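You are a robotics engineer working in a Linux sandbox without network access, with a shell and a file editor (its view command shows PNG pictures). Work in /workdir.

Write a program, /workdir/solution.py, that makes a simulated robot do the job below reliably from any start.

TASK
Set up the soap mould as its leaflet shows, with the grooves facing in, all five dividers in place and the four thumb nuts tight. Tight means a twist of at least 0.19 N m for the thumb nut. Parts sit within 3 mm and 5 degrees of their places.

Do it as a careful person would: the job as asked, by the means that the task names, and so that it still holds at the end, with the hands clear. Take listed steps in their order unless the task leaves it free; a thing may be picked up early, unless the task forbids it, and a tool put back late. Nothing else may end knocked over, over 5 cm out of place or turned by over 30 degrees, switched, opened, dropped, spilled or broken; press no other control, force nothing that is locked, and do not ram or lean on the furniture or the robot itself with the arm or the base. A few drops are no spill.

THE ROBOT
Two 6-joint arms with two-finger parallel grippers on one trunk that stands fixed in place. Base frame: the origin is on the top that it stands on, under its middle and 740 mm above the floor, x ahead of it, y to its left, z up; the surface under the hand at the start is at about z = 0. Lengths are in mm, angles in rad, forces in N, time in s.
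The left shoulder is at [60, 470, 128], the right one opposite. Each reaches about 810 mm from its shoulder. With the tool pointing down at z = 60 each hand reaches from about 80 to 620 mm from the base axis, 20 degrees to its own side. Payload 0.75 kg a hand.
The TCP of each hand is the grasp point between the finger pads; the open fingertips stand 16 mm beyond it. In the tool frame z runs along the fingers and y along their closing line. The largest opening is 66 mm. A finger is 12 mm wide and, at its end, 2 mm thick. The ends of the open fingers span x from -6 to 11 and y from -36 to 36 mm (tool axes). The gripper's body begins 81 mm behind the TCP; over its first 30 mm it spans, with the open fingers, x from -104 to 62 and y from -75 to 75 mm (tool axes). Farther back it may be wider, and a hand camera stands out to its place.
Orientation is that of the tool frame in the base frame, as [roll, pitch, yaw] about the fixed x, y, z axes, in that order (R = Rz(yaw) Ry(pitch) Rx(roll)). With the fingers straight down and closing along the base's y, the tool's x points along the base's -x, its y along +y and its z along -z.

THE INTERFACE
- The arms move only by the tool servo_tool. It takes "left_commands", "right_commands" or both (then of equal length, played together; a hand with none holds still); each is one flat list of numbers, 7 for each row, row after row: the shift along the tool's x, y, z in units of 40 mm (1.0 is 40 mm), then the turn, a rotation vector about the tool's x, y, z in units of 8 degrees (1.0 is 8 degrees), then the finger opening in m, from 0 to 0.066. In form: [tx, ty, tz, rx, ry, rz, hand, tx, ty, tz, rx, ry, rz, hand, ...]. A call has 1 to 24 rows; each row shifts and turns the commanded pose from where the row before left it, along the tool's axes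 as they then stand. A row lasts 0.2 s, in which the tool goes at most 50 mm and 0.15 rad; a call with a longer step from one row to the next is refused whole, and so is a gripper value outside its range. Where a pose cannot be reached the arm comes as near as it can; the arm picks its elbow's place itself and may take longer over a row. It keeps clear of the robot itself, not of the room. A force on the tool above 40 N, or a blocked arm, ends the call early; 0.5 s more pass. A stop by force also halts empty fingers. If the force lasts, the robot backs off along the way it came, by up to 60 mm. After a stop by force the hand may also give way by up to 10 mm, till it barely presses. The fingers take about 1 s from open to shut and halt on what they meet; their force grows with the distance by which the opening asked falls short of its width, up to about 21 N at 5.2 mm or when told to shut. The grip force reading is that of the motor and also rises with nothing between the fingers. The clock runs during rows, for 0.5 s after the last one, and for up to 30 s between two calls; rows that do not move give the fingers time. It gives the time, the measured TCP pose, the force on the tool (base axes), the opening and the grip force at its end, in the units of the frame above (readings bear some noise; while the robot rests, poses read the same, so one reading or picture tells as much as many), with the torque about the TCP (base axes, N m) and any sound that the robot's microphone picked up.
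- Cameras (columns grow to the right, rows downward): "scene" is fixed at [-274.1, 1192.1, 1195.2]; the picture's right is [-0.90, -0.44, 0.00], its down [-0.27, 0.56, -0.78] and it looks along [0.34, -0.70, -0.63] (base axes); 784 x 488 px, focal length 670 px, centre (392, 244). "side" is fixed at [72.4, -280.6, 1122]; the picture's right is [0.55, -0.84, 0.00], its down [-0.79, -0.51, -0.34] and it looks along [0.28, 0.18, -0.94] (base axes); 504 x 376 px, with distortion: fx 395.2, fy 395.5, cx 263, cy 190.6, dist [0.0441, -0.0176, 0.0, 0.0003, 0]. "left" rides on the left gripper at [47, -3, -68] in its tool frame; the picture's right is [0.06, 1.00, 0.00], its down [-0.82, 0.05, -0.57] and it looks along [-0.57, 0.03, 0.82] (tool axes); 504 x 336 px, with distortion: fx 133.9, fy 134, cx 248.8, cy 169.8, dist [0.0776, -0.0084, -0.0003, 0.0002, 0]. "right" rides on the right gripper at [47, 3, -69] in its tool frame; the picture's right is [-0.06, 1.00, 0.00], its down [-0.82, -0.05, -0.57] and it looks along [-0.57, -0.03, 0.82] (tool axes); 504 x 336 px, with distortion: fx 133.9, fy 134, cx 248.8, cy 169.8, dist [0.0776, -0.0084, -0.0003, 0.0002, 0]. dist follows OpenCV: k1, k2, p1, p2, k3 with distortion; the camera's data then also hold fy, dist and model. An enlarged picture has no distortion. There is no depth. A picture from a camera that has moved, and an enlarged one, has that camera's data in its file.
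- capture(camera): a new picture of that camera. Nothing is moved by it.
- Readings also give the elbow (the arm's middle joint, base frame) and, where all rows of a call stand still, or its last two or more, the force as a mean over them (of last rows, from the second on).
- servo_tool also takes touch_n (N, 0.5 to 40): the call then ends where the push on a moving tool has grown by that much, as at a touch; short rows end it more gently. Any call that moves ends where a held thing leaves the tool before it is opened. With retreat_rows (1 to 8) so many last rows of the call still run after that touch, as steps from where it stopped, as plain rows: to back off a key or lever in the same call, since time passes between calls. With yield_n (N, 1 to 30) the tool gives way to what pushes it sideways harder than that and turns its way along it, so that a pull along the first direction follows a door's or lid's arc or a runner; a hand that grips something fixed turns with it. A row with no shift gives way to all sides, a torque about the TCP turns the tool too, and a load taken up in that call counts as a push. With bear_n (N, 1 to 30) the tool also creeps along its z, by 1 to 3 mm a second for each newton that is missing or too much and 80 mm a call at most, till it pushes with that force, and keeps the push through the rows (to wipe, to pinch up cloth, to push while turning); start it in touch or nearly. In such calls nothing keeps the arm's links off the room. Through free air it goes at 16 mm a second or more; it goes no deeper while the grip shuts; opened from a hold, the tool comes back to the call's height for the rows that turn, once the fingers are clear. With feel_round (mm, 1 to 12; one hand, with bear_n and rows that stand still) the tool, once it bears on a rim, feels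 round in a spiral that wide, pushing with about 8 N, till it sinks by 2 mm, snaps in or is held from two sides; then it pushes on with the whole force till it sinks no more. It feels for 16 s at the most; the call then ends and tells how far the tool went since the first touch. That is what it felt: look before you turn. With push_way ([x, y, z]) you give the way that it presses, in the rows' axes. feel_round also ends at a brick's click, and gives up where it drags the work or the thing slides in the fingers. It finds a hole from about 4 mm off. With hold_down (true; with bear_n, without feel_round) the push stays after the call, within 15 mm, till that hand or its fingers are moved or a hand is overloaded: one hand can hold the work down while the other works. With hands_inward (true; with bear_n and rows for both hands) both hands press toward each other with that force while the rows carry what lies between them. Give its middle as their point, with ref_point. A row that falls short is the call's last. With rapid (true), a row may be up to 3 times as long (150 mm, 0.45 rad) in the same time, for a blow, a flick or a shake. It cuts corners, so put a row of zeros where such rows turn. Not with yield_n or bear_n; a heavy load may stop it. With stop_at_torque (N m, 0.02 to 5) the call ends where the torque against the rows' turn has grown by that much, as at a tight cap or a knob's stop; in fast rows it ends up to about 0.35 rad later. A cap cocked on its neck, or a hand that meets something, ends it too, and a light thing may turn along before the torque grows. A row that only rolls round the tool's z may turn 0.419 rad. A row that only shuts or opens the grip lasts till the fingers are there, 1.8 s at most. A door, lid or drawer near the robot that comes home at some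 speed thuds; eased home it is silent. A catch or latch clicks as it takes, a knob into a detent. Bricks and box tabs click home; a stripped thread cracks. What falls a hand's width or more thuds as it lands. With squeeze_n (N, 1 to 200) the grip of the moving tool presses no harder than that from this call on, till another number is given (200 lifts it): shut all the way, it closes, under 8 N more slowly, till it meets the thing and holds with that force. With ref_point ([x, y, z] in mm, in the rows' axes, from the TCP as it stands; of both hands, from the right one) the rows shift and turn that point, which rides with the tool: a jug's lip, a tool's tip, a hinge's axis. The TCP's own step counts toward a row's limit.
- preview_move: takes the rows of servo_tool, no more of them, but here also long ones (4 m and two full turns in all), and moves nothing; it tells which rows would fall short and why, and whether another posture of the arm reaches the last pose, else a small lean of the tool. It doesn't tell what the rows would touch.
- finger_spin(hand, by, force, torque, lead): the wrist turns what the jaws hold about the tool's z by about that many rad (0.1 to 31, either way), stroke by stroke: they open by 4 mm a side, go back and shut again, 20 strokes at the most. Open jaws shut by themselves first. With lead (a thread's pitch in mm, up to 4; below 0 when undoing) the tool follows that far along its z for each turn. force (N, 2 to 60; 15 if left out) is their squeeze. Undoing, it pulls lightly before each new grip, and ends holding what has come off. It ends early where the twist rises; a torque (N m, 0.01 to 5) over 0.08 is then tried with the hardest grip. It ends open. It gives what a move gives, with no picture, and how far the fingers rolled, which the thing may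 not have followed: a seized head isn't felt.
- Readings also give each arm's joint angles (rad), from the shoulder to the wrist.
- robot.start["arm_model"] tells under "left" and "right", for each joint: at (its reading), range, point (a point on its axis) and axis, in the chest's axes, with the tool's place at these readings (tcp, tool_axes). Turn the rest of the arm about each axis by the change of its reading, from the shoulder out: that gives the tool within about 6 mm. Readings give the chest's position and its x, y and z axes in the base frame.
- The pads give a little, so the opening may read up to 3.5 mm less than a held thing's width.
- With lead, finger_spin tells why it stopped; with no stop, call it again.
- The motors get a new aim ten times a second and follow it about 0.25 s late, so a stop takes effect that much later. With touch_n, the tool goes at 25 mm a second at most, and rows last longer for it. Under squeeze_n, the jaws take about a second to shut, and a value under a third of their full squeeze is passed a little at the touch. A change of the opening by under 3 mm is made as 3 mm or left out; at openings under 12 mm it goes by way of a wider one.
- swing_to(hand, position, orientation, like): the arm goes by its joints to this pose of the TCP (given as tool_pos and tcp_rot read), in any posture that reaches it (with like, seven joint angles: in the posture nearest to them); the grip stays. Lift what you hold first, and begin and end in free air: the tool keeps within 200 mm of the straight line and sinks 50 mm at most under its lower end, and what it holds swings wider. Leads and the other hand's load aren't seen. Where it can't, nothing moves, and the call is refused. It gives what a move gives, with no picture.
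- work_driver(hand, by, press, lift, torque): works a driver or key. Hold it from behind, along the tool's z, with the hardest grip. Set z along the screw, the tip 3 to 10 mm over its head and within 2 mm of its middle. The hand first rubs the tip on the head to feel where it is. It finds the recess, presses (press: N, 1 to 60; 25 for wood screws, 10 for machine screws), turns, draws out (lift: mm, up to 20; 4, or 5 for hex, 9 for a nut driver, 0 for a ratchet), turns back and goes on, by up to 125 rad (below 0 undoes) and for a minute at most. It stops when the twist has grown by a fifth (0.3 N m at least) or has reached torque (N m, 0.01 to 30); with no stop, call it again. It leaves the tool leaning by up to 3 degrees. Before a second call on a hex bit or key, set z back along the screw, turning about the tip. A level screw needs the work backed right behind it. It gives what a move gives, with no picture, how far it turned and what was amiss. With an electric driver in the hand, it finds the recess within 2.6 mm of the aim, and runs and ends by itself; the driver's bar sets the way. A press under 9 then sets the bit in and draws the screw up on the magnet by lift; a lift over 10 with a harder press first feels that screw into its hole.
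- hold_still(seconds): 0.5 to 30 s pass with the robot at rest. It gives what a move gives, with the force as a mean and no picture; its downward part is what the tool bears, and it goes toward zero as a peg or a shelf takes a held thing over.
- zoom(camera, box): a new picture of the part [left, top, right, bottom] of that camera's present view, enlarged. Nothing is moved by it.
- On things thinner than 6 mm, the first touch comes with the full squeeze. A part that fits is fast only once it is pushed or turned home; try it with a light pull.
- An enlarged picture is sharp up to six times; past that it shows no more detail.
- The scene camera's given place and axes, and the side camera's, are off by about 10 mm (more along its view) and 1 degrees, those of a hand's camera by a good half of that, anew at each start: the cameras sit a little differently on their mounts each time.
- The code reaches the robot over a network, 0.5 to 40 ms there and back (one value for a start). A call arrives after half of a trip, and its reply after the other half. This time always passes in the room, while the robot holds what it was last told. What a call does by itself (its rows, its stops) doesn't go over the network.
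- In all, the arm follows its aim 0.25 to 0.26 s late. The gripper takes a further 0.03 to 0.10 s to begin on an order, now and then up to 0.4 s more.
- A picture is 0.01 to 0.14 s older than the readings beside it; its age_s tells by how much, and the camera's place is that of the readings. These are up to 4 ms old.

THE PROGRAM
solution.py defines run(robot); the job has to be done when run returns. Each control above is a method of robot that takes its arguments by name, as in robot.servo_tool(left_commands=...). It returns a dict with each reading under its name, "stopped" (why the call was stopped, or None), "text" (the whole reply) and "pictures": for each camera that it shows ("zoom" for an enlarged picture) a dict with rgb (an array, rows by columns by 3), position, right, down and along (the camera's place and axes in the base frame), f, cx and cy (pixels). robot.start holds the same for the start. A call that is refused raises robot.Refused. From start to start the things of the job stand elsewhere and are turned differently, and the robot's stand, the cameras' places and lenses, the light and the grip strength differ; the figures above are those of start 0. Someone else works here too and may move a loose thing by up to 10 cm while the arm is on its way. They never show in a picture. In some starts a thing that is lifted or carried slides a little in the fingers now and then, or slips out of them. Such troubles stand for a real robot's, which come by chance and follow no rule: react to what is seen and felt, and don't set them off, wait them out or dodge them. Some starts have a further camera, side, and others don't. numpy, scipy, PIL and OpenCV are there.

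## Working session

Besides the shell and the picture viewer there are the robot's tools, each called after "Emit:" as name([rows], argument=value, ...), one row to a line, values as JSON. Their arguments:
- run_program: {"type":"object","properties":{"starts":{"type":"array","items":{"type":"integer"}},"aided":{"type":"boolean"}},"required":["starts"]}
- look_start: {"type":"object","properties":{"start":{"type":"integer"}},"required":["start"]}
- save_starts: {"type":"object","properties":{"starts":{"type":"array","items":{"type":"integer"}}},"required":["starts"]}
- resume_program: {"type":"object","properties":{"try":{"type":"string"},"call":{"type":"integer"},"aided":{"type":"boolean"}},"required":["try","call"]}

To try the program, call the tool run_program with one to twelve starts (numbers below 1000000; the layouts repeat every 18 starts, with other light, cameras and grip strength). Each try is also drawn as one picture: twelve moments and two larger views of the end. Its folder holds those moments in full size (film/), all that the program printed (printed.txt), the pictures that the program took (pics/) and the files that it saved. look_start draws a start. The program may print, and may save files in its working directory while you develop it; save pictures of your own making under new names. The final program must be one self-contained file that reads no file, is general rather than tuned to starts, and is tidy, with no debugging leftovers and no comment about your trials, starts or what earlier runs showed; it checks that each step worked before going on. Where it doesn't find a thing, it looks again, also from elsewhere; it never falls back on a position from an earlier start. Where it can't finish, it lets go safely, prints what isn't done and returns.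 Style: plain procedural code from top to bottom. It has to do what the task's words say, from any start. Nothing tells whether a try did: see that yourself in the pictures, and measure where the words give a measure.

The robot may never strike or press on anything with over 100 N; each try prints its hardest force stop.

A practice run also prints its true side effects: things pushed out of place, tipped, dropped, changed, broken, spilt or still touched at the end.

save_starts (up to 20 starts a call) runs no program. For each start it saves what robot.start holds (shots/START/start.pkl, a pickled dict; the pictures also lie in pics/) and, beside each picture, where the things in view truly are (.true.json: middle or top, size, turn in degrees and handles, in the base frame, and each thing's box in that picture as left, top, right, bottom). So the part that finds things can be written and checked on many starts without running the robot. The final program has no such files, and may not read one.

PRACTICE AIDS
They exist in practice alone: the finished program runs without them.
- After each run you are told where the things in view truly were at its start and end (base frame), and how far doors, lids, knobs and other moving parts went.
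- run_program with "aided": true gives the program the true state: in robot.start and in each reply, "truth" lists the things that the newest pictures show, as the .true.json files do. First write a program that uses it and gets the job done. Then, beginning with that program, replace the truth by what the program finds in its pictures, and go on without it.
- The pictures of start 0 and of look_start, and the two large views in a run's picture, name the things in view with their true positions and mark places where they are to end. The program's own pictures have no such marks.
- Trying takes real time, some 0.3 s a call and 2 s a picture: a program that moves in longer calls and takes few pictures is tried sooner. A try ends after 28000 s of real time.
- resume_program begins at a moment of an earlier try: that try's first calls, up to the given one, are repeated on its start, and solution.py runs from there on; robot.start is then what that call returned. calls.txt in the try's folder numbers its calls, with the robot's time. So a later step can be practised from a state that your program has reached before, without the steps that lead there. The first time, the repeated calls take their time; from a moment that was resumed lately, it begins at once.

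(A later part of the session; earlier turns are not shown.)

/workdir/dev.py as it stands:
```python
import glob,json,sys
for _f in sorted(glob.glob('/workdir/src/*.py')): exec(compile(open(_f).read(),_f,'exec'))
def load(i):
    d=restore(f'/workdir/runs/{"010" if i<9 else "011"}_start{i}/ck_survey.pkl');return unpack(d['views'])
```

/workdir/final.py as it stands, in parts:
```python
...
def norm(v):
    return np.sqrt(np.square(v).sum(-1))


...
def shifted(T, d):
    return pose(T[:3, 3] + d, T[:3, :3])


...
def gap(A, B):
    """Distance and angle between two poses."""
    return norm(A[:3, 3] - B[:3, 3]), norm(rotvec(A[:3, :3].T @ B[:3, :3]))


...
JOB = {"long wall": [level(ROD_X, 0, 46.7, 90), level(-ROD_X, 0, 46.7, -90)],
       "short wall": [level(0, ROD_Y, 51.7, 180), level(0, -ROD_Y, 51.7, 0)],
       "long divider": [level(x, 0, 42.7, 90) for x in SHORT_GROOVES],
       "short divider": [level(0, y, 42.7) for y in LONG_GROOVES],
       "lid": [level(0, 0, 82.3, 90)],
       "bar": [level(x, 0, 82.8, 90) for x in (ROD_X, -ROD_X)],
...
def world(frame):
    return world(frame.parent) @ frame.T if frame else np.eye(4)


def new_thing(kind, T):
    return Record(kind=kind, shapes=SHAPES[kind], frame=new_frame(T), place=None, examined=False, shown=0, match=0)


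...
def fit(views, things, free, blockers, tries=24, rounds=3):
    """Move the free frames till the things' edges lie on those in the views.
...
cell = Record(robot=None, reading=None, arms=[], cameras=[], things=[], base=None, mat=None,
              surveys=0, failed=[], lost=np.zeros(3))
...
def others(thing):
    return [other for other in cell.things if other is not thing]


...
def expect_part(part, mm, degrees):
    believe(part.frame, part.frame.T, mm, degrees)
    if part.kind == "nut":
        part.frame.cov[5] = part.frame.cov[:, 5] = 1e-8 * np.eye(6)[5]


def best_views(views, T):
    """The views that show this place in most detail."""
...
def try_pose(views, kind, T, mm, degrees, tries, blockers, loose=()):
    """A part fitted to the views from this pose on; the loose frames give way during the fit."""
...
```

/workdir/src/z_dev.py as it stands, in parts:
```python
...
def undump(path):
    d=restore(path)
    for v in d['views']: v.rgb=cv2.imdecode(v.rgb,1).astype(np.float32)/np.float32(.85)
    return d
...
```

```bash
cd /workdir && cat src/d_arm.py src/e_look.py
```

```text
# ---------------------------------------------------------------- the arms

UPPER_ARM, FOREARM, HAND = np.array([60.0, 0, 300]), 300, 200
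JOINT_LOW, JOINT_HIGH = np.array([(-2.0, -1.5, 0.3, -2.4, 0.2, -2.93), (2.0, 1.2, 2.9, 2.4, 2.15, 2.93)])
SPAN = 603                                        # farthest that the wrist is taken from the shoulder
SAG = np.array([0, 20, 11, 0, 0, 0]) / 1000       # how far the joints hang below their command
PLAY = np.array([4, 12, 4.5, 2.5, 1, 5]) / 1000   # how far friction makes them trail it
PAD = np.array([3.0, 0, 13])                      # where the fingers touch, in the tool frame
# An arm's errors: the pose of its stand, the zeros of its joints, the give of two of them, and a
# small remainder at the tool that holds only near the present pose.
ARM_SPREAD = np.r_[[10] * 3, [0.012] * 3, [0.05] * 6, [0.008] * 2, [0.7] * 3, [0.0025] * 3]

cell = Record(robot=None, reading=None, arms=[], cameras=[], things=[], base=None, mat=None,
              surveys=0, failed=[], lost=np.zeros(3))


def forward(q):
    upper = turn(q[0] * Z) @ turn(q[1] * Y)
    fore = upper @ turn(q[2] * Y)
    R = fore @ turn(q[3] * Z) @ turn(q[4] * Y) @ turn(q[5] * Z)
    return pose(upper @ UPPER_ARM + FOREARM * fore[:, 2] + HAND * R[:, 2], R)


def wrist_of(T):
    return T[..., :3, 3] - HAND * T[..., :3, 2]


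def inverse(T):
    """Joint angles for one tool pose or an array of them, given from the shoulder."""
    wrist, upper, crook = wrist_of(T), norm(UPPER_ARM), np.arctan2(UPPER_ARM[0], UPPER_ARM[2])
    x, y, z = np.moveaxis(wrist, -1, 0)
    bend = np.arccos(np.clip((norm(wrist) ** 2 - upper ** 2 - FOREARM ** 2) / (2 * upper * FOREARM), -1, 1))
    lift = np.arctan2(np.hypot(x, y), z) - np.arctan2(FOREARM * np.sin(bend), upper + FOREARM * np.cos(bend))
    heading = np.arctan2(y, x)
    fore = Rotation.from_euler("ZY", np.stack([heading, lift + bend], -1).reshape(-1, 2)).as_matrix()
    W = fore.transpose(0, 2, 1).reshape(T[..., :3, :3].shape) @ T[..., :3, :3]
    return np.stack([heading, lift - crook, bend + crook, np.arctan2(W[..., 1, 2], W[..., 0, 2]),
                     np.arccos(np.clip(W[..., 2, 2], -1, 1)), np.arctan2(W[..., 2, 1], -W[..., 2, 0])], -1)


def joint_errors(q, error):
    give = np.zeros_like(q)
    give[..., 1], give[..., 2] = np.sin(q[..., 1]) * error[12], np.sin(q[..., 1] + q[..., 2]) * error[13]
    return error[6:12] + give


def tool_at(arm, q, error):
    """Where the tool truly is at these joint readings."""
    return arm.root @ from_vec(error[:6]) @ forward(q + joint_errors(q, error)) @ from_vec(error[14:])


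def joints_for(arm, T):
    """The joint readings at which the tool truly is at T."""
    q = inverse(inv(arm.root @ from_vec(arm.error[:6])) @ T @ inv(from_vec(arm.error[14:])))
    return q - joint_errors(q, arm.error)


def shoulder_of(arm):
    return apply(arm.root, arm.error[:3])


def read_pose(reading, name):
    return pose(reading[name + "_tool_pos"], Rotation.from_euler("xyz", reading[name + "_tcp_rot"]).as_matrix())


def camera_pose(picture):
    axes = np.array([picture["right"], picture["down"], picture["along"]]).T
    return pose(picture["position"], Rotation.from_matrix(axes).as_matrix())


def new_arm(start, name):
    shoulder = np.add(start["arm_model"][name]["point"][1], start["chest position"])
    tool, picture = read_pose(start, name), start["pictures"][name]
    q = inverse(shifted(tool, -shoulder))
    arm = Record(name=name, shoulder=shoulder, root=pose(shoulder), q=q, sent=forward(q - SAG), way=np.zeros(6),
                 error=np.zeros(20), cov=np.diag(ARM_SPREAD ** 2), frame=new_frame(tool), opening=66, width=66,
                 load=None, parked=False)
    arm.camera = new_camera(name, picture, new_frame(inv(tool) @ camera_pose(picture), arm.frame))
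    return arm


def new_camera(name, picture, frame):
    return Record(name=name, frame=frame, lens=picture, white=np.ones(3))


def note_reading(reading):
    cell.reading = reading
    for arm in cell.arms:
        q = inverse(shifted(read_pose(reading, arm.name), -arm.shoulder))
        moved = abs(q - arm.q).sum()
        if moved > 0.001:
            fade = np.r_[np.ones(14), np.full(6, 0.9 * np.exp(-moved / 0.5))]
            arm.error = arm.error * fade
            arm.cov = arm.cov * np.outer(fade, fade) + np.diag((1 - fade ** 2) * ARM_SPREAD ** 2)
        arm.q, arm.width = q, reading[arm.name + "_width"]
        arm.frame.T = tool_at(arm, q, arm.error)


def expect_tool(arm):
    """Set the belief about the tool's frame from the calibration; returns how its errors act on it."""
    T = arm.frame.T = arm.frame.mean = tool_at(arm, arm.q, arm.error)
    slopes = np.array([to_vec(inv(T) @ tool_at(arm, arm.q, arm.error + d)) for d in 1e-5 * np.eye(20)]).T / 1e-5
    arm.frame.cov = slopes @ arm.cov @ slopes.T
    return slopes


def learn(arm, slopes):
    """Take a fit of the tool's frame into the calibration."""
    frame = arm.frame
    gain = arm.cov @ slopes.T @ np.linalg.inv(frame.cov)
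    step = gain @ to_vec(inv(frame.mean) @ frame.T)
    arm.error = arm.error + step
    arm.cov = arm.cov - gain @ (frame.cov - frame.spread) @ gain.T + np.diag((0.06 * step) ** 2)
    arm.error[14:] += to_vec(inv(tool_at(arm, arm.q, arm.error)) @ frame.T)


# ---------------------------------------------------------------- keeping clear
# The robot is a set of balls (x, y, z, radius); the things are their boxes.

def finger_balls():
    balls = []
    for back in (1, 3, 5.5, 8.5, 12, 16, 21, 27, 34, 42, 51, 61, 72):
        wide = min(back, 62)
        radius, low, high = 1 + 0.18 * wide, -1.8 - 0.42 * wide, 8.5 + 0.3 * wide
        for x in np.linspace(low + radius, high - radius, 4):
            balls.append((x, 0.08 * wide + radius, 16 - back, radius))
    return np.array(balls)


FINGER = finger_balls()
BODY = np.array([(50, 0, -80, 16), (-82, 0, -106, 26), (-50, 0, -130, 25), (0, 0, -150, 42), (0, 0, -200, 40)]
                + [(x, y, -103, 22) for x in (-10, 10) for y in (-56, -28, 0, 28, 56)], float)


def moved_balls(T, balls):
    return np.c_[apply(T, balls[:, :3]), balls[:, 3]]


def hand_balls(opening):
    finger = FINGER + (0, opening / 2, 0, 0)
    return np.vstack([finger, finger * (1, -1, 1, 1), BODY])


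def link_balls(arm, T):
    q = inverse(inv(arm.root) @ T)
    elbow = apply(arm.root, turn(q[0] * Z) @ turn(q[1] * Y) @ UPPER_ARM)
    shoulder = shoulder_of(arm)
    points = np.vstack([np.linspace(wrist_of(T), elbow, 8), np.linspace(elbow, shoulder, 8), [shoulder - 70 * Z]])
    return np.c_[points, [32] * 15 + [55, 90]]


def robot_balls(arms):
    return np.vstack([balls for arm in arms for balls in
                      (moved_balls(arm.frame.T, hand_balls(arm.width)), link_balls(arm, arm.frame.T))])


def body_balls(kind):
    """Points along the edges of a part's boxes."""
    points = []
    for low, high in BOXES[kind]:
        ticks = [np.linspace(a, b, int((b - a) / 12) + 2) for a, b in zip(low, high)]
        grid = np.stack(np.meshgrid(*ticks), -1).reshape(-1, 3)
        points += list(grid[(np.isclose(grid, low) | np.isclose(grid, high)).sum(1) >= 2])
    return np.c_[points, np.zeros(len(points))]


BULK = {kind: body_balls(kind) for kind in JOB}


def clearance(balls, things):
    """The least gap between the balls and the things or the table."""
    least = (balls[:, 2] - balls[:, 3]).min()
    for thing in things:
        local = apply(inv(world(thing.frame)), balls[:, :3])[:, None]
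        beyond = np.maximum(BOXES[thing.kind][:, 0] - local, local - BOXES[thing.kind][:, 1])
        distance = norm(np.maximum(beyond, 0)) + np.minimum(beyond.max(-1), 0)
        least = min(least, (distance.min(1) - balls[:, 3]).min())
    return least


def ball_gap(a, b):
    return (norm(a[:, None, :3] - b[:, :3]) - a[:, None, 3] - b[:, 3]).min()


def other_arm(arm):
    return cell.arms[arm is cell.arms[0]]


def nearest_arm(point):
    return min(cell.arms, key=lambda arm: norm(shoulder_of(arm) - point))


def others(thing):
    return [other for other in cell.things if other is not thing]


def room_at(arm, T):
    """The clearance that the hand, its load and the forearm would have at T."""
    balls = np.vstack([moved_balls(T, hand_balls(arm.width if arm.load else arm.opening)), link_balls(arm, T)[:6]])
    if arm.load:
        balls = np.vstack([balls, moved_balls(T @ arm.load.frame.T, BULK[arm.load.kind])])
    return min(clearance(balls, others(arm.load)), ball_gap(balls, robot_balls([other_arm(arm)])))


# ---------------------------------------------------------------- moving

def send(arm, commands, **options):
    """Play rows through these commanded poses; tells whether they all ran."""
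    rows = []
    for T in commands:
        whole, start = to_vec(inv(arm.sent) @ T), arm.sent
        count = int(max(norm(whole[:3]) / 45, norm(whole[3:]) / (0.14 if norm(whole[:5]) > 1e-8 else 0.41))) + 1
        for k in range(count):
            next_pose = between(start, T, (k + 1) / count)
            step, arm.sent = to_vec(inv(arm.sent) @ next_pose), next_pose
            rows.append([*step[:3] / 40, *step[3:] / (8 * DEG), arm.opening / 1000])
    arm.parked = False
    for k in range(0, len(rows), 24):
        flat = [round(float(value), 6) for row in rows[k:k + 24] for value in row]
        note_reading(cell.robot.servo_tool(**{arm.name + "_commands": flat}, **options))
        if cell.reading["stopped"]:
            print("   STOPPED", cell.reading["stopped"], cell.reading[arm.name + "_wrist_force"], arm.frame.T[:3, 3])  #D
            arm.sent, arm.way = forward(arm.q - SAG), np.zeros(6)
            return False
    return True


def resync(arm, trust=(0.8, 0.8, 0.7, 0.6, 0.6, 0.7)):
    """Infer the commanded pose from the readings of an arm that came to rest in free air."""
    inferred = arm.q + arm.way * PLAY - SAG
    doubt = np.clip((inverse(arm.sent) - inferred) * (1 - np.array(trust)), -0.002, 0.002)
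    arm.sent = forward(inferred + doubt)


def drive(arm, path, **options):
    """Take the tool along true poses, leading each joint by its friction."""
    commands, last = [], arm.q
    for q in np.clip(joints_for(arm, np.array(path)), JOINT_LOW - 0.06, JOINT_HIGH + 0.06):
        moving = abs(q - last) > 0.0008
        arm.way, last = np.where(moving, np.sign(q - last), arm.way), np.where(moving, q, last)
        commands.append(forward(q + arm.way * PLAY - SAG))
    return send(arm, commands + commands[-1:], **options)


def in_reach(arm, T):
    """T, drawn in toward the shoulder as far as is needed to reach it."""
    wrist = wrist_of(T) - shoulder_of(arm)
    excess = norm(wrist[:2]) - np.sqrt(max(SPAN ** 2 - wrist[2] ** 2, 0))
    return shifted(T, -max(excess, 0) * unit(wrist * (1, 1, 0)))


def straight(A, B, step):
    """Poses on the straight line from A to B."""
    distance, angle = gap(A, B)
    count = int(max(distance / step, angle / 0.11)) + 1
    return [between(A, B, (k + 1) / count) for k in range(count)]


def follow(arm, path):
    """Go along a path through free air; tells whether the tool got to its end."""
    path = [in_reach(arm, T) for T in path]
    done = drive(arm, path)
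    if done:
        resync(arm)
    distance, angle = gap(arm.frame.T, path[-1])
    print("      move" if len(path) < 14 else "      travel", (arm.frame.T[:3, 3] - path[-1][:3, 3]).round(1), round(angle / DEG, 2), "MISSED" * (not (distance < 20 and angle < 0.15)))  #D
    return done and distance < 20 and angle < 0.15


def move(arm, T, step=12):
    return follow(arm, straight(arm.frame.T, T, step))


def right_wrist(arm):
    """Bring a wrist that has turned over back to its usual posture, well above everything."""
    if cell.reading[arm.name + "_joint angles"][5] < 0:
        print("   FLIPPED")  #D
        rise(arm, max(220 - arm.frame.T[2, 3], 10))
        T, q = shifted(forward(arm.q), arm.shoulder), arm.q
        note_reading(cell.robot.swing_to(
            hand=arm.name, position=T[:3, 3].tolist(),
            orientation=Rotation.from_matrix(T[:3, :3]).as_euler("xyz").tolist(),
            like=[float(angle) for angle in (-q[0], q[1], 0, q[2], -q[3], q[4], -q[5])]))
        arm.sent, arm.way = forward(arm.q - SAG), np.zeros(6)


def travel(arm, T):
    """Go up, across by the joints as low as the things allow, and down to T."""
    right_wrist(arm)
    A = arm.frame.T
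    for height in max(A[2, 3], T[2, 3]) + np.arange(0, 200, 10):
        up, over = (in_reach(arm, shifted(P, (height - P[2, 3]) * Z)) for P in (A, T))
        ends = joints_for(arm, np.array([up, over]))
        count = int(max(gap(up, over)[0] / 24, abs(ends[1] - ends[0]).max() / 0.11)) + 2
        across = [tool_at(arm, q, arm.error) for q in np.linspace(*ends, count)]
        if all(room_at(arm, P) > 16 for P in across):
            break
    return follow(arm, straight(A, up, 16) + across[1:] + straight(over, T, 12))


def rise(arm, height):
    return move(arm, shifted(arm.frame.T, height * Z), 6)


def nudge(arm, T):
    """Bring the fingers sideways onto T by the wrist alone, whose joints have little friction."""
    off = np.clip(apply(inv(arm.frame.T), T[:3, 3]), -5, 5)
    send(arm, [arm.sent @ turned(np.eye(4), np.cross(Z, off) / HAND, -HAND * Z)] * 2)


def roll(arm, by, step, **options):
    """Turn the hand about its own axis, by so much in each row."""
    angles = np.linspace(0, by, int(abs(by) / step) + 2)[1:]
    return send(arm, [arm.sent @ pose(R=turn(angle * Z)) for angle in [*angles, by]], **options)


def set_opening(arm, opening):
    if opening != arm.opening:
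        arm.opening = opening
        send(arm, [arm.sent] * 3)


def park(arm):
    if not arm.parked:
        arm.parked = travel(arm, arm.root @ pose((210, -30 * np.sign(arm.shoulder[1]), 80), DOWN))

# ---------------------------------------------------------------- looking

def snap(camera, centre=None, times=1):
    """A view from the camera, enlarged about a point of the cell."""
    lens, back = camera.lens, inv(world(camera.frame))
    size = np.array(lens["rgb"].shape[1::-1])
    middle, half = size / 2, size / 2 / times
    if centre is not None:
        local = apply(back, centre)
        flat = local[:2] / max(local[2], 1)
        bulge = np.polyval([*lens.get("dist", (0, 0))[1::-1], 1], min(flat @ flat, 4))
        middle = np.clip((lens["cx"], lens["cy"]) + lens["f"] * flat * bulge, half, size - half)
    reply = cell.robot.zoom(camera=camera.name, box=[*map(float, middle - half), *map(float, middle + half)])
    balls = moved_balls(back, robot_balls(cell.arms)) * (1, 1, 1, 1 if camera.frame.parent else 1.45)
    return new_view(reply["pictures"]["zoom"], camera.frame, camera.white, balls)


def snap_across(camera, centre, width):
    """A view that shows about so many mm around a point."""
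    span = camera.lens["rgb"].shape[0] / camera.lens["f"] * norm(centre - world(camera.frame)[:3, 3])
    return snap(camera, centre, np.clip(span / width, 1, 6))


def pinned(views):
    """These views, no longer riding on the hand that took them."""
    frame = new_frame(world(views[0].frame))
    for view in views:
        view.frame = frame
    return views


def landmarks():
    """The base and the parts that are in place on it."""
    return [cell.base] + [thing for thing in cell.things if thing.place and thing.kind != "nut"]


def borne_out(things):
    """The share of these things' edges that the last fit found."""
    return sum(thing.match * thing.shown for thing in things) / max(sum(thing.shown for thing in things), 60)


def expect_base(mm):
    """The base is loose on the mat, and may have slid by about so much."""
    return believe(cell.base.frame, cell.base.frame.T, (mm, mm, 0.01), (0.002, 0.002, 0.3 * mm))


def expect_cameras():
    """The frames of the fixed cameras, with the little play that their calibration leaves."""
    return [believe(camera.frame, camera.frame.mean, 1, 0.07) for camera in cell.cameras]


def balance_white(camera, views):
    """Take the base plate's colour in these views for the camera's white."""
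    plate, colours = np.array([(x, y, PLATE_TOP) for x in range(-80, 81, 10) for y in range(-120, 121, 10)], float), []
    for view in views:
        uv = project(view, plate)
        clear = ((uv > 1) & (uv < view.size - 2)).all(1) & ~hidden(view, plate, [])
        colours += list(sample(view.rgb, uv[None])[0, clear])
    if len(colours) > 40:
        white = np.median(colours, 0) * camera.white
        camera.white = white / white.mean()


def adopt(camera, views):
    """Keep the pose that was fitted to a fixed camera; tells whether its views of the base bear that pose out."""
    views = [view for view in views if view.frame is camera.frame]
    fit(views, [cell.base], [believe(camera.frame, camera.frame.T, 0.1, 0.01)], cell.things, 1, 1)
    balance_white(camera, views)
    print("camera", camera.name, round(cell.base.match, 2), cell.base.shown, camera.white)  #D
    return borne_out([cell.base]) > 0.2


def locate_hand(arm, views, marks, tries=8):
    """Fit the hand's pose to the fixed things in its views, and learn from that."""
    slopes = expect_tool(arm)
    fit(views, marks, [arm.frame], cell.things, tries)
    good = borne_out(marks) > 0.2
    show("hand", arm, views, marks)  #D
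    if good:
        learn(arm, slopes)
    else:
        arm.frame.T = arm.frame.mean
    return good


def finger_thing(arm, side):
    shape, tip = new_shape("black"), arm.width / 2
    add_line(shape, (8.5, side * (tip + 1.2), 15.4), (14.4, side * (tip + 15), -15), X, (-0.3, side, 0.6))
    add_line(shape, (-1.6, side * (tip - 0.1), 15.4), (-20.2, side * (tip + 5.1), -35), (0.4, -side, 0), -X)
    add_line(shape, (6.5, side * (tip - 0.1), 15.4), (-1.6, side * (tip - 0.1), 15.4), (0, -side, -0.2), Z)
    return Record(shapes=[shape], frame=arm.frame)


def locate_camera_on_hand(arm):
    """Find how the camera sits on the hand, from the fingers' edges at two openings."""
    mount = believe(arm.camera.frame, arm.camera.frame.T, 5, 0.6)
    for opening in (66, 26, 66):
        set_opening(arm, opening)
        view, fingers = snap(arm.camera, arm.frame.T[:3, 3], 2), [finger_thing(arm, side) for side in (-1, 1)]
        view.balls = view.balls[:0]
        fit([view], fingers, [mount], [], 40)
        print("mount", arm.name, to_vec(inv(mount.mean) @ mount.T) / np.r_[1, 1, 1, DEG, DEG, DEG], [round(f.match, 2) for f in fingers])  #D
        if min(finger.match for finger in fingers) > 0.25:
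            mount.mean, mount.cov = mount.T, 2 * mount.spread
        mount.T = mount.mean


def hand_pose(x, y, z, facing, lean=0):
    """Fingers down, the camera looking toward `facing` and the fingers tipped that way by `lean` (degrees)."""
    return pose((x, y, z), turn(facing * DEG * Z) @ DOWN @ turn(-lean * DEG * Y))


def calibrate(arm):
    """Look at the base from several sides, to learn where the hand truly is."""
    side, base = np.sign(arm.shoulder[1]), landmarks()
    viewpoints = [(-20, 110, 190, -90, 0), (-60, 50, 170, 0, 10), (70, 110, 170, -160, 0),
                  (0, 20, 180, -100, -25), (110, 120, 160, -80, 20)]
    for k, (x, y, z, facing, lean) in enumerate(viewpoints):
        travel(arm, hand_pose(x, side * y, z, side * facing, lean))
        if k == 0:
            locate_camera_on_hand(arm)
        view = snap(arm.camera)
        if locate_hand(arm, [view], base, 60 if k < 2 else 16) and k == 0:
            balance_white(arm.camera, [view])


def survey(arm):
    """Views from above of the mould and the arm's half of the mat, from other places each time."""
    side, views = np.sign(arm.shoulder[1]), []
    out, along, facing = [(0, 0, 0), (40, 30, 25), (-60, -30, -25), (20, 80, 60), (-30, -70, -60)][cell.surveys % 5]
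    set_opening(arm, 66)
    for x, y, z in ((-20, 40, 260), (140, 150, 210), (150, 350, 210), (-20, 350, 210), (-20, 190, 210)):
        travel(arm, hand_pose(x + out, side * (y + along), z, side * facing))
        corners = apply(world(arm.camera.frame), [(-80, -60, 100), (80, -60, 100)])
        taken = [snap(arm.camera)] + [snap(arm.camera, corner, 2) for corner in corners]
        locate_hand(arm, taken[:1], landmarks() + [cell.mat])
        views += pinned(taken)
    park(arm)
    return views


def overview():
    """Views of the whole mat from the fixed cameras."""
    return [snap_across(camera, np.array([70, y, 20.0]), 520) for camera in cell.cameras for y in (-330, 0, 330)]
```

```bash
cd /workdir && cat > v/q1.py <<'E'
# placed-part matches and lid-in-mould per-shape matches on dumps
import sys,glob,io,contextlib
exec(open('dev.py').read())
cv2.setNumThreads(1)
F=sorted(glob.glob('runs/03[47]_start*/s/*.pkl'))[int(sys.argv[1])::2]
for f in F:
    d=undump(f);kind=d['kind'];V=d['views'];tag=f[5:].replace('_start','/').replace('/s/','/')[:-4]
    if not kind: continue
    for p in [t for t in cell.things if t.place and (t.kind==kind or t.kind=='lid')]:
        T=world(p.frame);g=try_pose(V,p.kind,T,1.5,1.5,4,others(p))
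        es=[e for e in d['truth'] if e[0]==p.kind];e=min(es,key=lambda e:norm(e[1]-T[:3,3])) if es else None
        extra=''
        if p.kind=='lid':
            k=new_thing('lid',g.frame.T);k.shapes=k.shapes[1:];expect_part(k,0.5,0.3);fit(best_views(V,T),[k],[k.frame],others(p)+[k],1,2);extra=f'knob {k.match:.2f}/{k.shown}'
        print('P',tag,p.kind.replace(' ','_'),f'{g.match:.2f} {g.shown} gap {gap(g.frame.T,T)[0]:.1f} true {norm(e[1]-T[:3,3]) if e else -1:.0f}',extra,flush=True)
    if kind=='lid':
        cell.things=[t for t in cell.things if t.kind!='lid']
        goal=cell.base.frame.T@JOB['lid'][0]
        g=max([try_pose(V,'lid',shifted(goal,h*Z),(1.5,1.5,3),2,8,cell.things) for h in (0,10)],key=lambda g:g.match)
        k=new_thing('lid',g.frame.T);k.shapes=k.shapes[1:];expect_part(k,0.5,0.3);fit(best_views(V,goal),[k],[k.frame],cell.things+[k],1,2)
        e=[e for e in d['truth'] if e[0]=='lid']
        print('L',tag,f'{g.match:.2f} {g.shown} off {(g.frame.T[:3,3]-goal[:3,3]).round(1)} knob {k.match:.2f}/{k.shown}',e[0][1:] if e else None,flush=True)
E
(python v/q1.py 0 > v/q1_0.txt 2>&1 &) ; timeout 560 python v/q1.py 1 > v/q1_1.txt 2>&1; sleep 5; cat v/q1_?.txt | grep -c .; cat v/q1_?.txt | grep ^L | sort -k3 -r | head -24
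```

```text
372
L 037/80/2604 0.50 763 off [ 1.1 -1.3 -0.7] knob 0.33/246 (array([ 1., -1., 83.]), -90.0, 0)
L 034/1003/1617 0.44 997 off [1.7 4.6 7.9] knob 0.20/237 (array([ 2.,  4., 91.]), 90.0, 4)
L 034/1014/1729 0.41 944 off [ 2.2  0.8 -1.3] knob 0.30/324 (array([ 2.,  0., 83.]), 90.0, 0)
L 037/81/1560 0.41 1023 off [-1.4  1.3 -0.7] knob 0.30/277 (array([-1.,  1., 83.]), 90.0, 0)
L 037/1009/2039 0.40 847 off [-1.4 -1.  -0.4] knob 0.24/200 (array([ 0., -1., 83.]), 90.0, 0)
L 034/81/1913 0.40 1174 off [ 0.8 -0.7 -0.7] knob 0.29/274 (array([ 1.,  0., 83.]), 90.0, 0)
L 037/1014/1526 0.38 856 off [ 1.1  1.  -1.3] knob 0.30/318 (array([ 0.,  1., 83.]), 90.0, 0)
L 037/1015/2027 0.33 561 off [-1.   2.8 -2.5] knob 0.01/132 (array([ 24., 228.,  71.]), -108.0, 23)
L 037/1015/2173 0.29 999 off [-0.1  1.5 -8.4] knob 0.01/316 (array([ 34., 114., 117.]), 175.0, 10)
L 037/81/1481 0.27 1066 off [-0.1 -0.3 -9.8] knob 0.01/306 (array([-71., 262.,  36.]), 144.0, 4)
L 037/80/2527 0.26 1159 off [-0.1  0.7 -3. ] knob 0.00/330 (array([-17., 255.,  40.]), -123.0, 4)
L 037/1015/2101 0.24 1137 off [-0.   0.6 -9.7] knob 0.01/272 (array([ 24., 228.,  71.]), -108.0, 23)
L 034/81/1834 0.23 1108 off [ 0.7 -0.9 -5.3] knob 0.01/314 (array([-70., 260.,  36.]), 144.0, 4)
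L 034/1003/1425 0.22 1067 off [ 0.6 -0.9 -2.9] knob 0.00/330 (array([ 15.,  40., 104.]), 89.0, 13)
L 034/1003/1497 0.18 998 off [-2.  -2.3  8.7] knob 0.01/257 (array([  2.,   9., 100.]), 88.0, 10)
L 034/1014/1602 0.17 684 off [-0.1  1.  -7.8] knob 0.01/216 (array([ -1.,  71., 109.]), 80.0, 13)
L 037/1014/1455 0.16 694 off [-1.3 -2.7 -4.4] knob 0.00/248 (array([ -2.,  70., 108.]), 80.0, 13)
L 037/82/1569 0.15 754 off [-0.3 -0.8 -8.2] knob 0.01/184 (array([ 24.,  47., 106.]), -174.0, 17)
L 037/99991/2031 0.15 542 off [-4.1 -1.3  2.1] knob 0.00/167 (array([-4., 24., 93.]), 138.0, 6)
L 037/99991/1958 0.14 914 off [ 0.3 -2.4 -5.2] knob 0.00/303 (array([-10.,  61., 108.]), -34.0, 15)
L 034/1014/1800 0.14 859 off [-4.6 -0.4  4.2] knob 0.13/267 (array([-8.,  6., 93.]), -157.0, 0)
L 034/1003/1543 0.13 958 off [-1.2 -2.1  3.8] knob 0.04/344 (array([  2.,   9., 100.]), 88.0, 10)
L 037/1009/1968 0.12 1314 off [-1.7 -1.3  7. ] knob 0.00/346 (array([-84., 185.,  71.]), 14.0, 36)
L 034/1014/1530 0.12 1102 off [-2.8  2.   7.2] knob 0.00/331 (array([-96., 291.,  32.]), 59.0, 0)
```

```bash
cd /workdir && pgrep -f q1.py; for k in long_wall short_wall long_divider short_divider lid bar nut; do echo "== $k $(cat v/q1_?.txt | grep ^P | grep -c " $k ")"; cat v/q1_?.txt | grep ^P | grep " $k " | sort -k4 -n | head -7; done; echo; cat v/q1_?.txt | grep ^P | grep knob | sort -k11 -n | awk '{print $2,$4,$11}' | head -30 | tr '\n' ';'
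```

```text
== long_wall 44
P 034/83/0523 long_wall 0.31 892 gap 0.7 true 0 
P 037/83/0939 long_wall 0.32 898 gap 0.8 true 1 
P 037/83/0624 long_wall 0.33 876 gap 0.8 true 0 
P 037/83/0287 long_wall 0.34 878 gap 0.8 true 0 
P 034/1014/0284 long_wall 0.35 957 gap 0.5 true 0 
P 034/83/0275 long_wall 0.35 890 gap 0.8 true 0 
P 037/1014/0277 long_wall 0.35 975 gap 0.5 true 0 
== short_wall 35
P 037/99991/0543 short_wall 0.30 588 gap 1.1 true 2 
P 034/99991/0538 short_wall 0.31 661 gap 1.1 true 3 
P 037/1014/0594 short_wall 0.33 689 gap 0.4 true 1 
P 037/99991/0589 short_wall 0.34 937 gap 1.0 true 3 
P 034/1015/0712 short_wall 0.37 567 gap 0.4 true 1 
P 034/80/0837 short_wall 0.40 668 gap 0.5 true 1 
P 037/80/1039 short_wall 0.40 701 gap 0.4 true 1 
== long_divider 25
P 034/81/1154 long_divider 0.16 963 gap 0.7 true 1 
P 034/81/1043 long_divider 0.18 487 gap 1.0 true 1 
P 034/81/1093 long_divider 0.20 734 gap 0.6 true 1 
P 037/99991/1068 long_divider 0.28 935 gap 2.1 true 3 
P 034/99991/0930 long_divider 0.29 931 gap 0.4 true 1 
P 037/99991/1009 long_divider 0.32 854 gap 2.4 true 3 
P 037/81/0902 long_divider 0.33 682 gap 0.5 true 0 
== short_divider 68
P 037/1014/1221 short_divider 0.06 420 gap 2.7 true 1 
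P 034/1014/1381 short_divider 0.12 354 gap 0.4 true 2 
P 034/1014/1335 short_divider 0.17 582 gap 0.5 true 2 
P 037/1015/1267 short_divider 0.24 563 gap 0.2 true 1 
P 037/1014/1221 short_divider 0.25 547 gap 0.6 true 1 
P 034/1014/1262 short_divider 0.27 556 gap 0.9 true 1 
P 037/99991/1366 short_divider 0.28 679 gap 1.4 true 3 
== lid 82
P 037/1015/3057 lid 0.08 979 gap 4.1 true 23 knob 0.01/289
P 037/1015/2632 lid 0.09 978 gap 2.4 true 59 knob 0.00/269
P 037/1015/2861 lid 0.09 1105 gap 4.1 true 23 knob 0.01/337
P 037/1015/3120 lid 0.09 1177 gap 1.8 true 23 knob 0.01/340
P 037/1015/3334 lid 0.10 1109 gap 4.3 true 22 knob 0.02/325
P 037/1015/2342 lid 0.12 1116 gap 1.1 true 65 knob 0.01/342
P 037/1015/2410 lid 0.12 625 gap 5.8 true 59 knob 0.00/148
== bar 35
P 037/80/2818 bar 0.22 641 gap 1.8 true 1 
P 034/1003/1917 bar 0.29 483 gap 0.9 true 1 
P 037/82/1932 bar 0.33 642 gap 6.4 true 14 
P 034/1003/2149 bar 0.34 538 gap 0.7 true 1 
P 037/99991/2641 bar 0.35 313 gap 1.0 true 1 
P 034/1014/2168 bar 0.36 362 gap 0.7 true 1 
P 037/99991/2713 bar 0.36 558 gap 0.7 true 1 
== nut 54
P 037/1014/2595 nut 0.23 68 gap 0.6 true 3 
P 037/1009/3614 nut 0.25 289 gap 0.4 true 1 
P 037/1009/3342 nut 0.26 273 gap 0.3 true 1 
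P 037/1014/2232 nut 0.27 79 gap 1.3 true 3 
P 037/1014/2020 nut 0.28 175 gap 1.3 true 1 
P 037/81/2220 nut 0.28 280 gap 0.2 true 2 
P 037/81/2441 nut 0.28 206 gap 0.4 true 1 

037/1015/2410 0.12 0.00/148;037/1015/2474 0.12 0.00/258;037/1015/2538 0.17 0.00/327;037/1015/2632 0.09 0.00/269;037/1015/2955 0.16 0.00/167;037/1015/2244 0.20 0.01/254;037/1015/2342 0.12 0.01/342;037/1015/2861 0.09 0.01/337;037/1015/3057 0.08 0.01/289;037/1015/3120 0.09 0.01/340;037/1015/3222 0.15 0.01/249;037/1015/3334 0.10 0.02/325;034/81/1991 0.30 0.15/319;037/99991/2238 0.43 0.16/56;034/81/2170 0.33 0.17/266;034/81/2113 0.34 0.19/154;037/1009/2343 0.25 0.20/339;037/99991/2713 0.18 0.20/65;034/1003/2009 0.40 0.22/238;037/1009/2867 0.21 0.22/345;037/1009/3498 0.21 0.22/350;034/1003/1963 0.23 0.23/329;034/1003/2196 0.23 0.23/337;037/1009/2402 0.39 0.23/194;037/1009/3077 0.27 0.23/203;037/1009/2229 0.33 0.24/343;037/1009/2522 0.31 0.24/343;037/1014/1598 0.45 0.24/222;037/1014/2549 0.29 0.24/328;034/1003/1748 0.33 0.25/319;
```

```bash
cd /workdir && cat v/p2.py; cat v/p1.py | head -30; grep -c PUSH runs/037_start*/log.txt; grep -A9 -E "PUSH" runs/036_start1009/log.txt | grep -E "PUSH|push"; for n in 80 81 82 1003 1009 1014 1015 99991; do grep -E "PUSH|push|RESULT" runs/037_start$n/log.txt | grep -A3 PUSH | cut -c1-200; done
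```

```text
import sys,glob
exec(open('dev.py').read())
for s in sys.argv[1:]:
    f=sorted(glob.glob(f'runs/034_start{s}/s/*.pkl'))[-1]
    d=undump(f);kind=d['kind'];views=d['views']
    for part in loose_parts([kind]):
        t=time.time();p=plan_drag(part)
        print('==',s,kind,part.frame.T[:3,3].round(),round(time.time()-t,1))
        if p:
            arm,T,shift=p;tip=apply(T,(3,0,16))
            part.frame.T=shifted(part.frame.T,shift*.8)
            print('   ',arm.name,'tip',tip.round(1),'z',T[:3,2],'y',T[:3,1],'shift',shift.round(),'then',plan_legs(part)[0])
import sys,glob
exec(open('dev.py').read())
for s in sys.argv[1:]:
    f=sorted(glob.glob(f'runs/034_start{s}/s/*.pkl'))[-1]
    d=undump(f);kind=d['kind'];views=d['views']
    print('==',s,kind)
    for part in loose_parts([kind]):
        T=part.frame.T
        print(' part',to_vec(T)/U, 'tilt',tilt(T)/DEG)
        place=new_place(T,'start',np.inf);grips=GRIPS[kind]
        cost=np.array(leg_costs(part,grips,place))
        print('  reach ok',np.isfinite(cost).sum(1))
        out=[]
        for a in (0,1):
            for g in np.flatnonzero(np.isfinite(cost[a])):
                G=T@grips[g].T
                balls=moved_balls(G,hand_balls(approach_opening(grips[g])))
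                cl=[(round(min(clearance(balls+(0,0,h,0),[t]) for h in (1,24)),1),t.kind) for t in others(part)]
                out.append((min(cl),a,g))
        out.sort(reverse=True);print('  best clearances',out[:4])
        t=time.time();c,legs=plan_legs(part);print('  plan',c,[desc(l) for l in legs],time.time()-t)
        V=best_views(views,T,2)
        cv2.imwrite(f'/tmp/p_{s}.jpg',stack([draw(v,cell.things,k=600/v.size[0]) for v in V],2))
runs/037_start1003/log.txt:0
runs/037_start1009/log.txt:13
runs/037_start1014/log.txt:0
runs/037_start1015/log.txt:5
runs/037_start80/log.txt:8
runs/037_start81/log.txt:0
runs/037_start82/log.txt:1
runs/037_start83/log.txt:10
runs/037_start99991/log.txt:2
PUSH long wall right [117.    -3.01  17.6 ] [114.    -9.24  40.34] [ 0.    0.39 -0.92] [50.  0.  0.]
   at push [ 0.4  1.5 -3. ] [5.2, 3.0, 10.1]
   pushed [-8.7  6.2 -2.9] [-13.8, -11.8, 4.7]
PUSH short wall right [  31.15 -261.11   24.07] [  34.15 -261.11   48.28] [ 0.  0. -1.] [-12.94  48.3    0.  ]
   at push [ 2.3  2.3 -1.2] [0.1, -0.5, 15.4]
   pushed [-1.3 -0.3 -9.4] [-5.9, -7.1, 0.3]
  RESULT short wall ok 0 [([-1.0, 114.0, 52.0], -180.0, 0), ([31.0, -261.0, 23.0], 0.0, 77)]
PUSH short wall right [  30.82 -260.99   23.32] [  32.94 -258.87   47.52] [ 0.  0. -1.] [-12.94  48.3    0.  ]
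   at push [1.8 2.1 0.2] [0.6, -0.5, 18.9]
   pushed [-0.8 -1.3 -9. ] [-4.5, -5.0, 0.2]
  RESULT short wall ok 0 [([-1.0, 114.0, 52.0], -180.0, 0), ([31.0, -259.0, 23.0], 0.0, 78)]
PUSH short wall right [  30.83 -259.65   23.23] [  30.83 -256.65   47.41] [ 0.  0. -1.] [-25.   43.3   0. ]
   at push [1.9 2.4 0.5] [-0.5, -2.2, 18.6]
   pushed [-0.1 -0.2 -7.9] [-5.3, -6.2, 0.7]
  RESULT short wall ok 0 [([-1.0, 114.0, 52.0], -180.0, 0), ([29.0, -258.0, 23.0], 0.0, 78)]
PUSH short wall right [  29.46 -258.03   23.22] [  27.34 -255.91   47.4 ] [ 0.  0. -1.] [-25.   43.3   0. ]
   at push [ 1.3  2.9 -0.1] [0.0, -0.2, 17.5]
   pushed [ 0.9  1.  -8. ] [-3.1, -5.3, 1.7]
  RESULT short wall ok 0 [([-1.0, 114.0, 52.0], -180.0, 0), ([25.0, -248.0, 18.0], 0.0, 90)]
PUSH short wall right [  25.21 -248.29   18.71] [  28.21 -248.29   42.71] [ 0.  0. -1.] [-35.36  35.36   0.  ]
   at push [ 0.2  0.5 -0.6] [-1.1, -2.2, 19.1]
   pushed [ 1.6  2.3 -1.5] [2.2, 0.8, 0.2]
  RESULT short wall ok 0 [([-1.0, 114.0, 52.0], -180.0, 0), ([22.0, -245.0, 18.0], 1.0, 90)]
PUSH short wall right [  22.34 -245.14   18.01] [  24.47 -243.02   42.01] [ 0.  0. -1.] [-7.76 28.98  0.  ]
   at push [ 0.4 -1.   0.2] [-1.3, -2.7, 21.9]
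   pushed [ 9.1 -8.7 -0. ] [-3.8, -13.0, 15.4]
  RESULT short wall ok 0 [([-1.0, 114.0, 52.0], -180.0, 0), ([23.0, -227.0, 18.0], 4.0, 90)]
--
PUSH short divider right [ -4.25 -88.67  63.57] [ -1.25 -88.67  81.58] [ 0.  0. -1.] [48.3  12.94  0.  ]
   at push [ 1.6 -0.1 -0.6] [0.3, 0.8, 14.9]
   pushed [-7.   5.  -3.8] [-10.1, -7.8, 5.7]
  RESULT short divider ok 0 [([-4.0, -87.0, 63.0], 0.0, 90), ([0.0, 55.0, 43.0], 179.0, 0), ([0.0, 1.0, 43.0], -1.0, 0)]
PUSH short divider right [ -3.96 -87.18  63.45] [ -1.84 -85.06  81.46] [ 0.  0. -1.] [-35.36  35.36   0.  ]
   at push [-0.3  0.3  0. ] [2.1, 0.4, 15.2]
   pushed [18.2 -8.7  1.4] [0.7, -12.5, 8.4]
  RESULT short divider ok 0 [([-21.0, -61.0, 65.0], 0.0, 90), ([0.0, 56.0, 43.0], 180.0, 0), ([0.0, 2.0, 43.0], 0.0, 0)]
PUSH long wall right [120.36   4.62  18.15] [118.84   0.1   41.71] [ 0.28  0.28 -0.92] [ 48.3  -12.94   0.  ]
   at push [-0.2  1.7 -3.1] [2.3, 0.0, 10.6]
   pushed [-14.3  14.4  -2.6] [-12.7, -9.0, 5.9]
  RESULT long wall ok 0 [([-75.0, 0.0, 47.0], -90.0, 0), ([145.0, 5.0, 18.0], 90.0, 90)]
PUSH long wall right [117.47  -2.88  17.65] [114.47  -9.11  40.39] [ 0.    0.39 -0.92] [50.  0.  0.]
   at push [ 0.3  1.2 -2.7] [1.5, 1.3, 7.8]
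   pushed [-9.1  5.6 -2.8] [-14.9, -11.1, 3.2]
  RESULT long wall ok 0 [([144.0, 1.0, 18.0], -90.0, 90), ([75.0, 0.0, 47.0], 90.0, 0)]
--
PUSH long divider right [118.3  -64.59  12.21] [120.42 -68.87  29.78] [ 0.    0.39 -0.92] [50.  0.  0.]
   at push [0.1 2.2 1.8] [0.5, -0.8, 15.1]
   pushed [-9.5  9.1  1. ] [-15.3, -10.4, 10.4]
  RESULT long divider ok 0 [([-23.0, 1.0, 43.0], 90.0, 0), ([149.0, -58.0, 12.0], -99.0, 90)]
--
PUSH short divider right [  21.06 -155.46   11.3 ] [  24.06 -155.46   29.3 ] [ 0.  0. -1.] [ 12.94 -48.3    0.  ]
   at push [-9.2 -6.8  0.9] [-2.7, -2.8, -0.4]
   pushed [-2.3  3.5 -3.3] [3.8, 7.5, 0.0]
  RESULT short divider ok 0 [([21.0, -156.0, 12.0], 4.0, 90), ([-2.0, -54.0, 43.0], 0.0, 0), ([-2.0, 0.0, 43.0], 0.0, 0)]
PUSH short divider right [  19.74 -156.87   11.53] [  19.74 -153.87   29.53] [ 0.  0. -1.] [ 25.  -43.3   0. ]
   at push [-1.2 -0.1  0.2] [-0.4, -1.2, 18.5]
   pushed [-0.2  0.4 -2.5] [4.9, 4.7, 0.4]
  RESULT short divider ok 0 [([27.0, -165.0, 12.0], 5.0, 90), ([-2.0, -54.0, 43.0], 0.0, 0), ([-1.0, 0.0, 43.0], 0.0, 0)]
PUSH short divider right [  26.93 -165.89   11.44] [  29.05 -163.77   29.44] [ 0.  0. -1.] [  0. -30.   0.]
   at push [-0.1  1.3  0.1] [-1.3, -1.8, 18.0]
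   pushed [-0.4  7.9  0. ] [4.2, 9.0, 3.1]
  RESULT short divider ok 0 [([27.0, -170.0, 12.0], 4.0, 90), ([-2.0, -54.0, 43.0], 0.0, 0), ([-1.0, 0.0, 43.0], 0.0, 0)]
PUSH short divider right [  26.54 -169.74   12.72] [  29.54 -169.74   30.72] [ 0.  0. -1.] [  0. -30.   0.]
   at push [-0.  -0.6 -0.9] [-0.5, -2.4, 18.7]
   pushed [ 2.1  2.2 -3. ] [3.1, 3.7, 0.1]
  RESULT short divider ok 0 [([27.0, -169.0, 12.0], 4.0, 90), ([-2.0, -54.0, 43.0], 0.0, 0), ([-1.0, 0.0, 43.0], 0.0, 0)]
PUSH short divider right [  26.45 -169.95   12.21] [  26.45 -166.95   30.21] [ 0.  0. -1.] [  0. -30.   0.]
   at push [-1.   1.3 -0.4] [-0.1, -1.5, 17.6]
   pushed [-2.   7.3 -0.3] [5.1, 9.9, 2.8]
  RESULT short divider ok 0 [([27.0, -174.0, 12.0], 4.0, 90), ([-1.0, -54.0, 43.0], 0.0, 0), ([-1.0, 0.0, 43.0], 0.0, 0)]
--
PUSH bar right [108.6   65.99  14.11] [111.94  23.16  34.84] [ 0.    0.39 -0.92] [ 43.3 -25.    0. ]
   at push [2.9 3.8 1.8] [5.4, 4.0, 10.3]
   pushed [-4.1  5.  -9.3] [-13.9, -10.4, 0.9]
  RESULT bar ok 0 [([121.0, 66.0, 18.0], -90.0, 90), ([-75.0, 1.0, 83.0], 90.0, 0)]
PUSH bar left [120.93  66.96  16.77] [123.05  75.14  37.01] [ 0.   -0.39 -0.92] [28.98 -7.76  0.  ]
  RESULT bar ok 0 [([121.0, 66.0, 18.0], -90.0, 90), ([-75.0, 1.0, 83.0], 90.0, 0)]
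PUSH bar left [121.26  65.44  16.35] [121.26  74.44  37.93] [ 0.   -0.39 -0.92] [28.98 -7.76  0.  ]
   at push [ 1.  -2.4  4.4] [3.3, -1.2, 16.6]
   pushed [ -8.5  -4.8 -10.3] [-12.1, 6.3, 3.4]
  RESULT bar ok 0 [([125.0, 66.0, 16.0], -90.0, 180), ([-75.0, 1.0, 83.0], 90.0, 0)]
PUSH bar left [125.48  65.7   15.22] [122.48  71.93  35.96] [ 0.   -0.39 -0.92] [ 25.98 -15.     0.  ]
   at push [ 1.4 -4.   1.5] [1.1, 0.5, 11.4]
   pushed [-2.6  0.3 -9.8] [-12.7, 10.9, 4.4]
  RESULT bar ok 0 [([123.0, 66.0, 16.0], -91.0, 180), ([-75.0, 1.0, 83.0], 90.0, 0)]
PUSH bar left [123.3   66.15  15.38] [121.18  70.42  36.94] [ 0.   -0.39 -0.92] [28.98 -7.76  0.  ]
   at push [-3.1 -1.4  5.6] [-3.2, 6.4, 23.7]
   pushed [-4.4 -0.8 -8.5] [-13.7, 10.1, 6.6]
  RESULT bar ok 0 [([115.0, 67.0, 16.0], -89.0, 180), ([-75.0, 1.0, 83.0], 90.0, 0)]
PUSH bar left [115.13  66.83  15.36] [115.13  70.29  37.27] [ 0.   -0.39 -0.92] [ 35.36 -35.36   0.  ]
   at push [ 3.  -3.7  3.4] [-1.7, 2.8, 25.8]
   pushed [ 2.1  1.3 -8.2] [-9.3, 9.6, 15.3]
  RESULT bar ok 0 [([-38.0, 434.0, 204.0], 24.0, 122), ([-75.0, 1.0, 83.0], 90.0, 0), ([-14.0, 443.0, 16.0], 83.0, 175)]
PUSH short wall right [ -10.01 -178.16   34.28] [  -7.01 -178.16   75.28] [ 0.  0. -1.] [ 12.94 -48.3    0.  ]
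   at push [0.5 3.8 0.3] [1.6, 0.8, 17.2]
   pushed [-0.3  2.2 -4.1] [4.4, 5.9, -1.5]
  RESULT short wall ok 0 [([-10.0, -210.0, 18.0], 180.0, 90), ([0.0, -161.0, 35.0], 0.0, 0)]
--
PUSH short divider right [  28.95 -158.25   11.78] [  31.95 -158.25   29.78] [ 0.  0. -1.] [ 25.  -43.3   0. ]
   at push [-6.1 -3.8 -0.7] [-0.9, -0.2, -0.8]
   pushed [ 0.3  2.  -3.4] [4.5, 3.6, 1.3]
  RESULT short divider ok 0 [([0.0, -54.0, 43.0], 180.0, 0), ([0.0, 0.0, 43.0], 0.0, 0), ([31.0, -158.0, 12.0], 0.0, 90)]
PUSH short divider right [  31.41 -158.94   11.64] [  31.41 -155.94   29.64] [ 0.  0. -1.] [ 25.  -43.3   0. ]
   at push [-1.4  0.2 -0.6] [0.7, -1.3, 18.8]
   pushed [-1.2  1.9 -2.6] [2.4, 2.7, -0.2]
  RESULT short divider ok 0 [([0.0, -54.0, 43.0], 180.0, 0), ([0.0, 0.0, 43.0], 0.0, 0), ([33.0, -161.0, 12.0], 0.0, 90)]
PUSH short divider right [  33.52 -162.29   12.9 ] [  35.64 -160.17   30.9 ] [ 0.  0. -1.] [ 25.  -43.3   0. ]
   at push [-1.6  0.6 -1.8] [-1.6, -2.6, 20.7]
   pushed [-0.4  1.3 -4.3] [3.0, 4.3, 2.3]
  RESULT short divider ok 0 [([0.0, -54.0, 43.0], 180.0, 0), ([0.0, 0.0, 43.0], 0.0, 0), ([35.0, -163.0, 12.0], -1.0, 90)]
PUSH short divider right [  35.34 -164.26   12.29] [  33.21 -162.14   30.29] [ 0.  0. -1.] [ 35.36 -35.36   0.  ]
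   at push [-1.9  1.2 -1.2] [-2.5, -3.6, 21.6]
   pushed [-16.3  26.2  -1.2] [-17.3, 3.5, 15.8]
  RESULT short divider ok 0 [([0.0, -54.0, 43.0], 180.0, 0), ([0.0, 0.0, 43.0], 0.0, 0), ([42.0, -166.0, 12.0], -1.0, 90)]
PUSH long divider right [110.4  -74.69  19.96] [107.4  -74.69  38.36] [ 0.  0. -1.] [50.  0.  0.]
   at push [ 0.7 -0.1 -8.4] [1.4, 1.2, 3.7]
   pushed [ -0.4  -1.2 -11.1] [-14.7, -12.7, -0.5]
  RESULT long divider bad 1 [([116.0, -75.0, 12.0], -90.0, 90), ([-23.0, 2.0, 43.0], -90.0, 0)]
--
PUSH long divider right [116.81 -74.07  11.89] [118.93 -78.35  29.45] [ 0.    0.39 -0.92] [50.  0.  0.]
   at push [ 0.9 -1.4  1.5] [0.7, -3.1, 14.6]
   pushed [-7.9  8.5  2.2] [-15.4, -7.4, 10.6]
  RESULT long divider ok 0 [([156.0, -67.0, 12.0], -91.0, 90), ([-23.0, 2.0, 43.0], -90.0, 0)]
```

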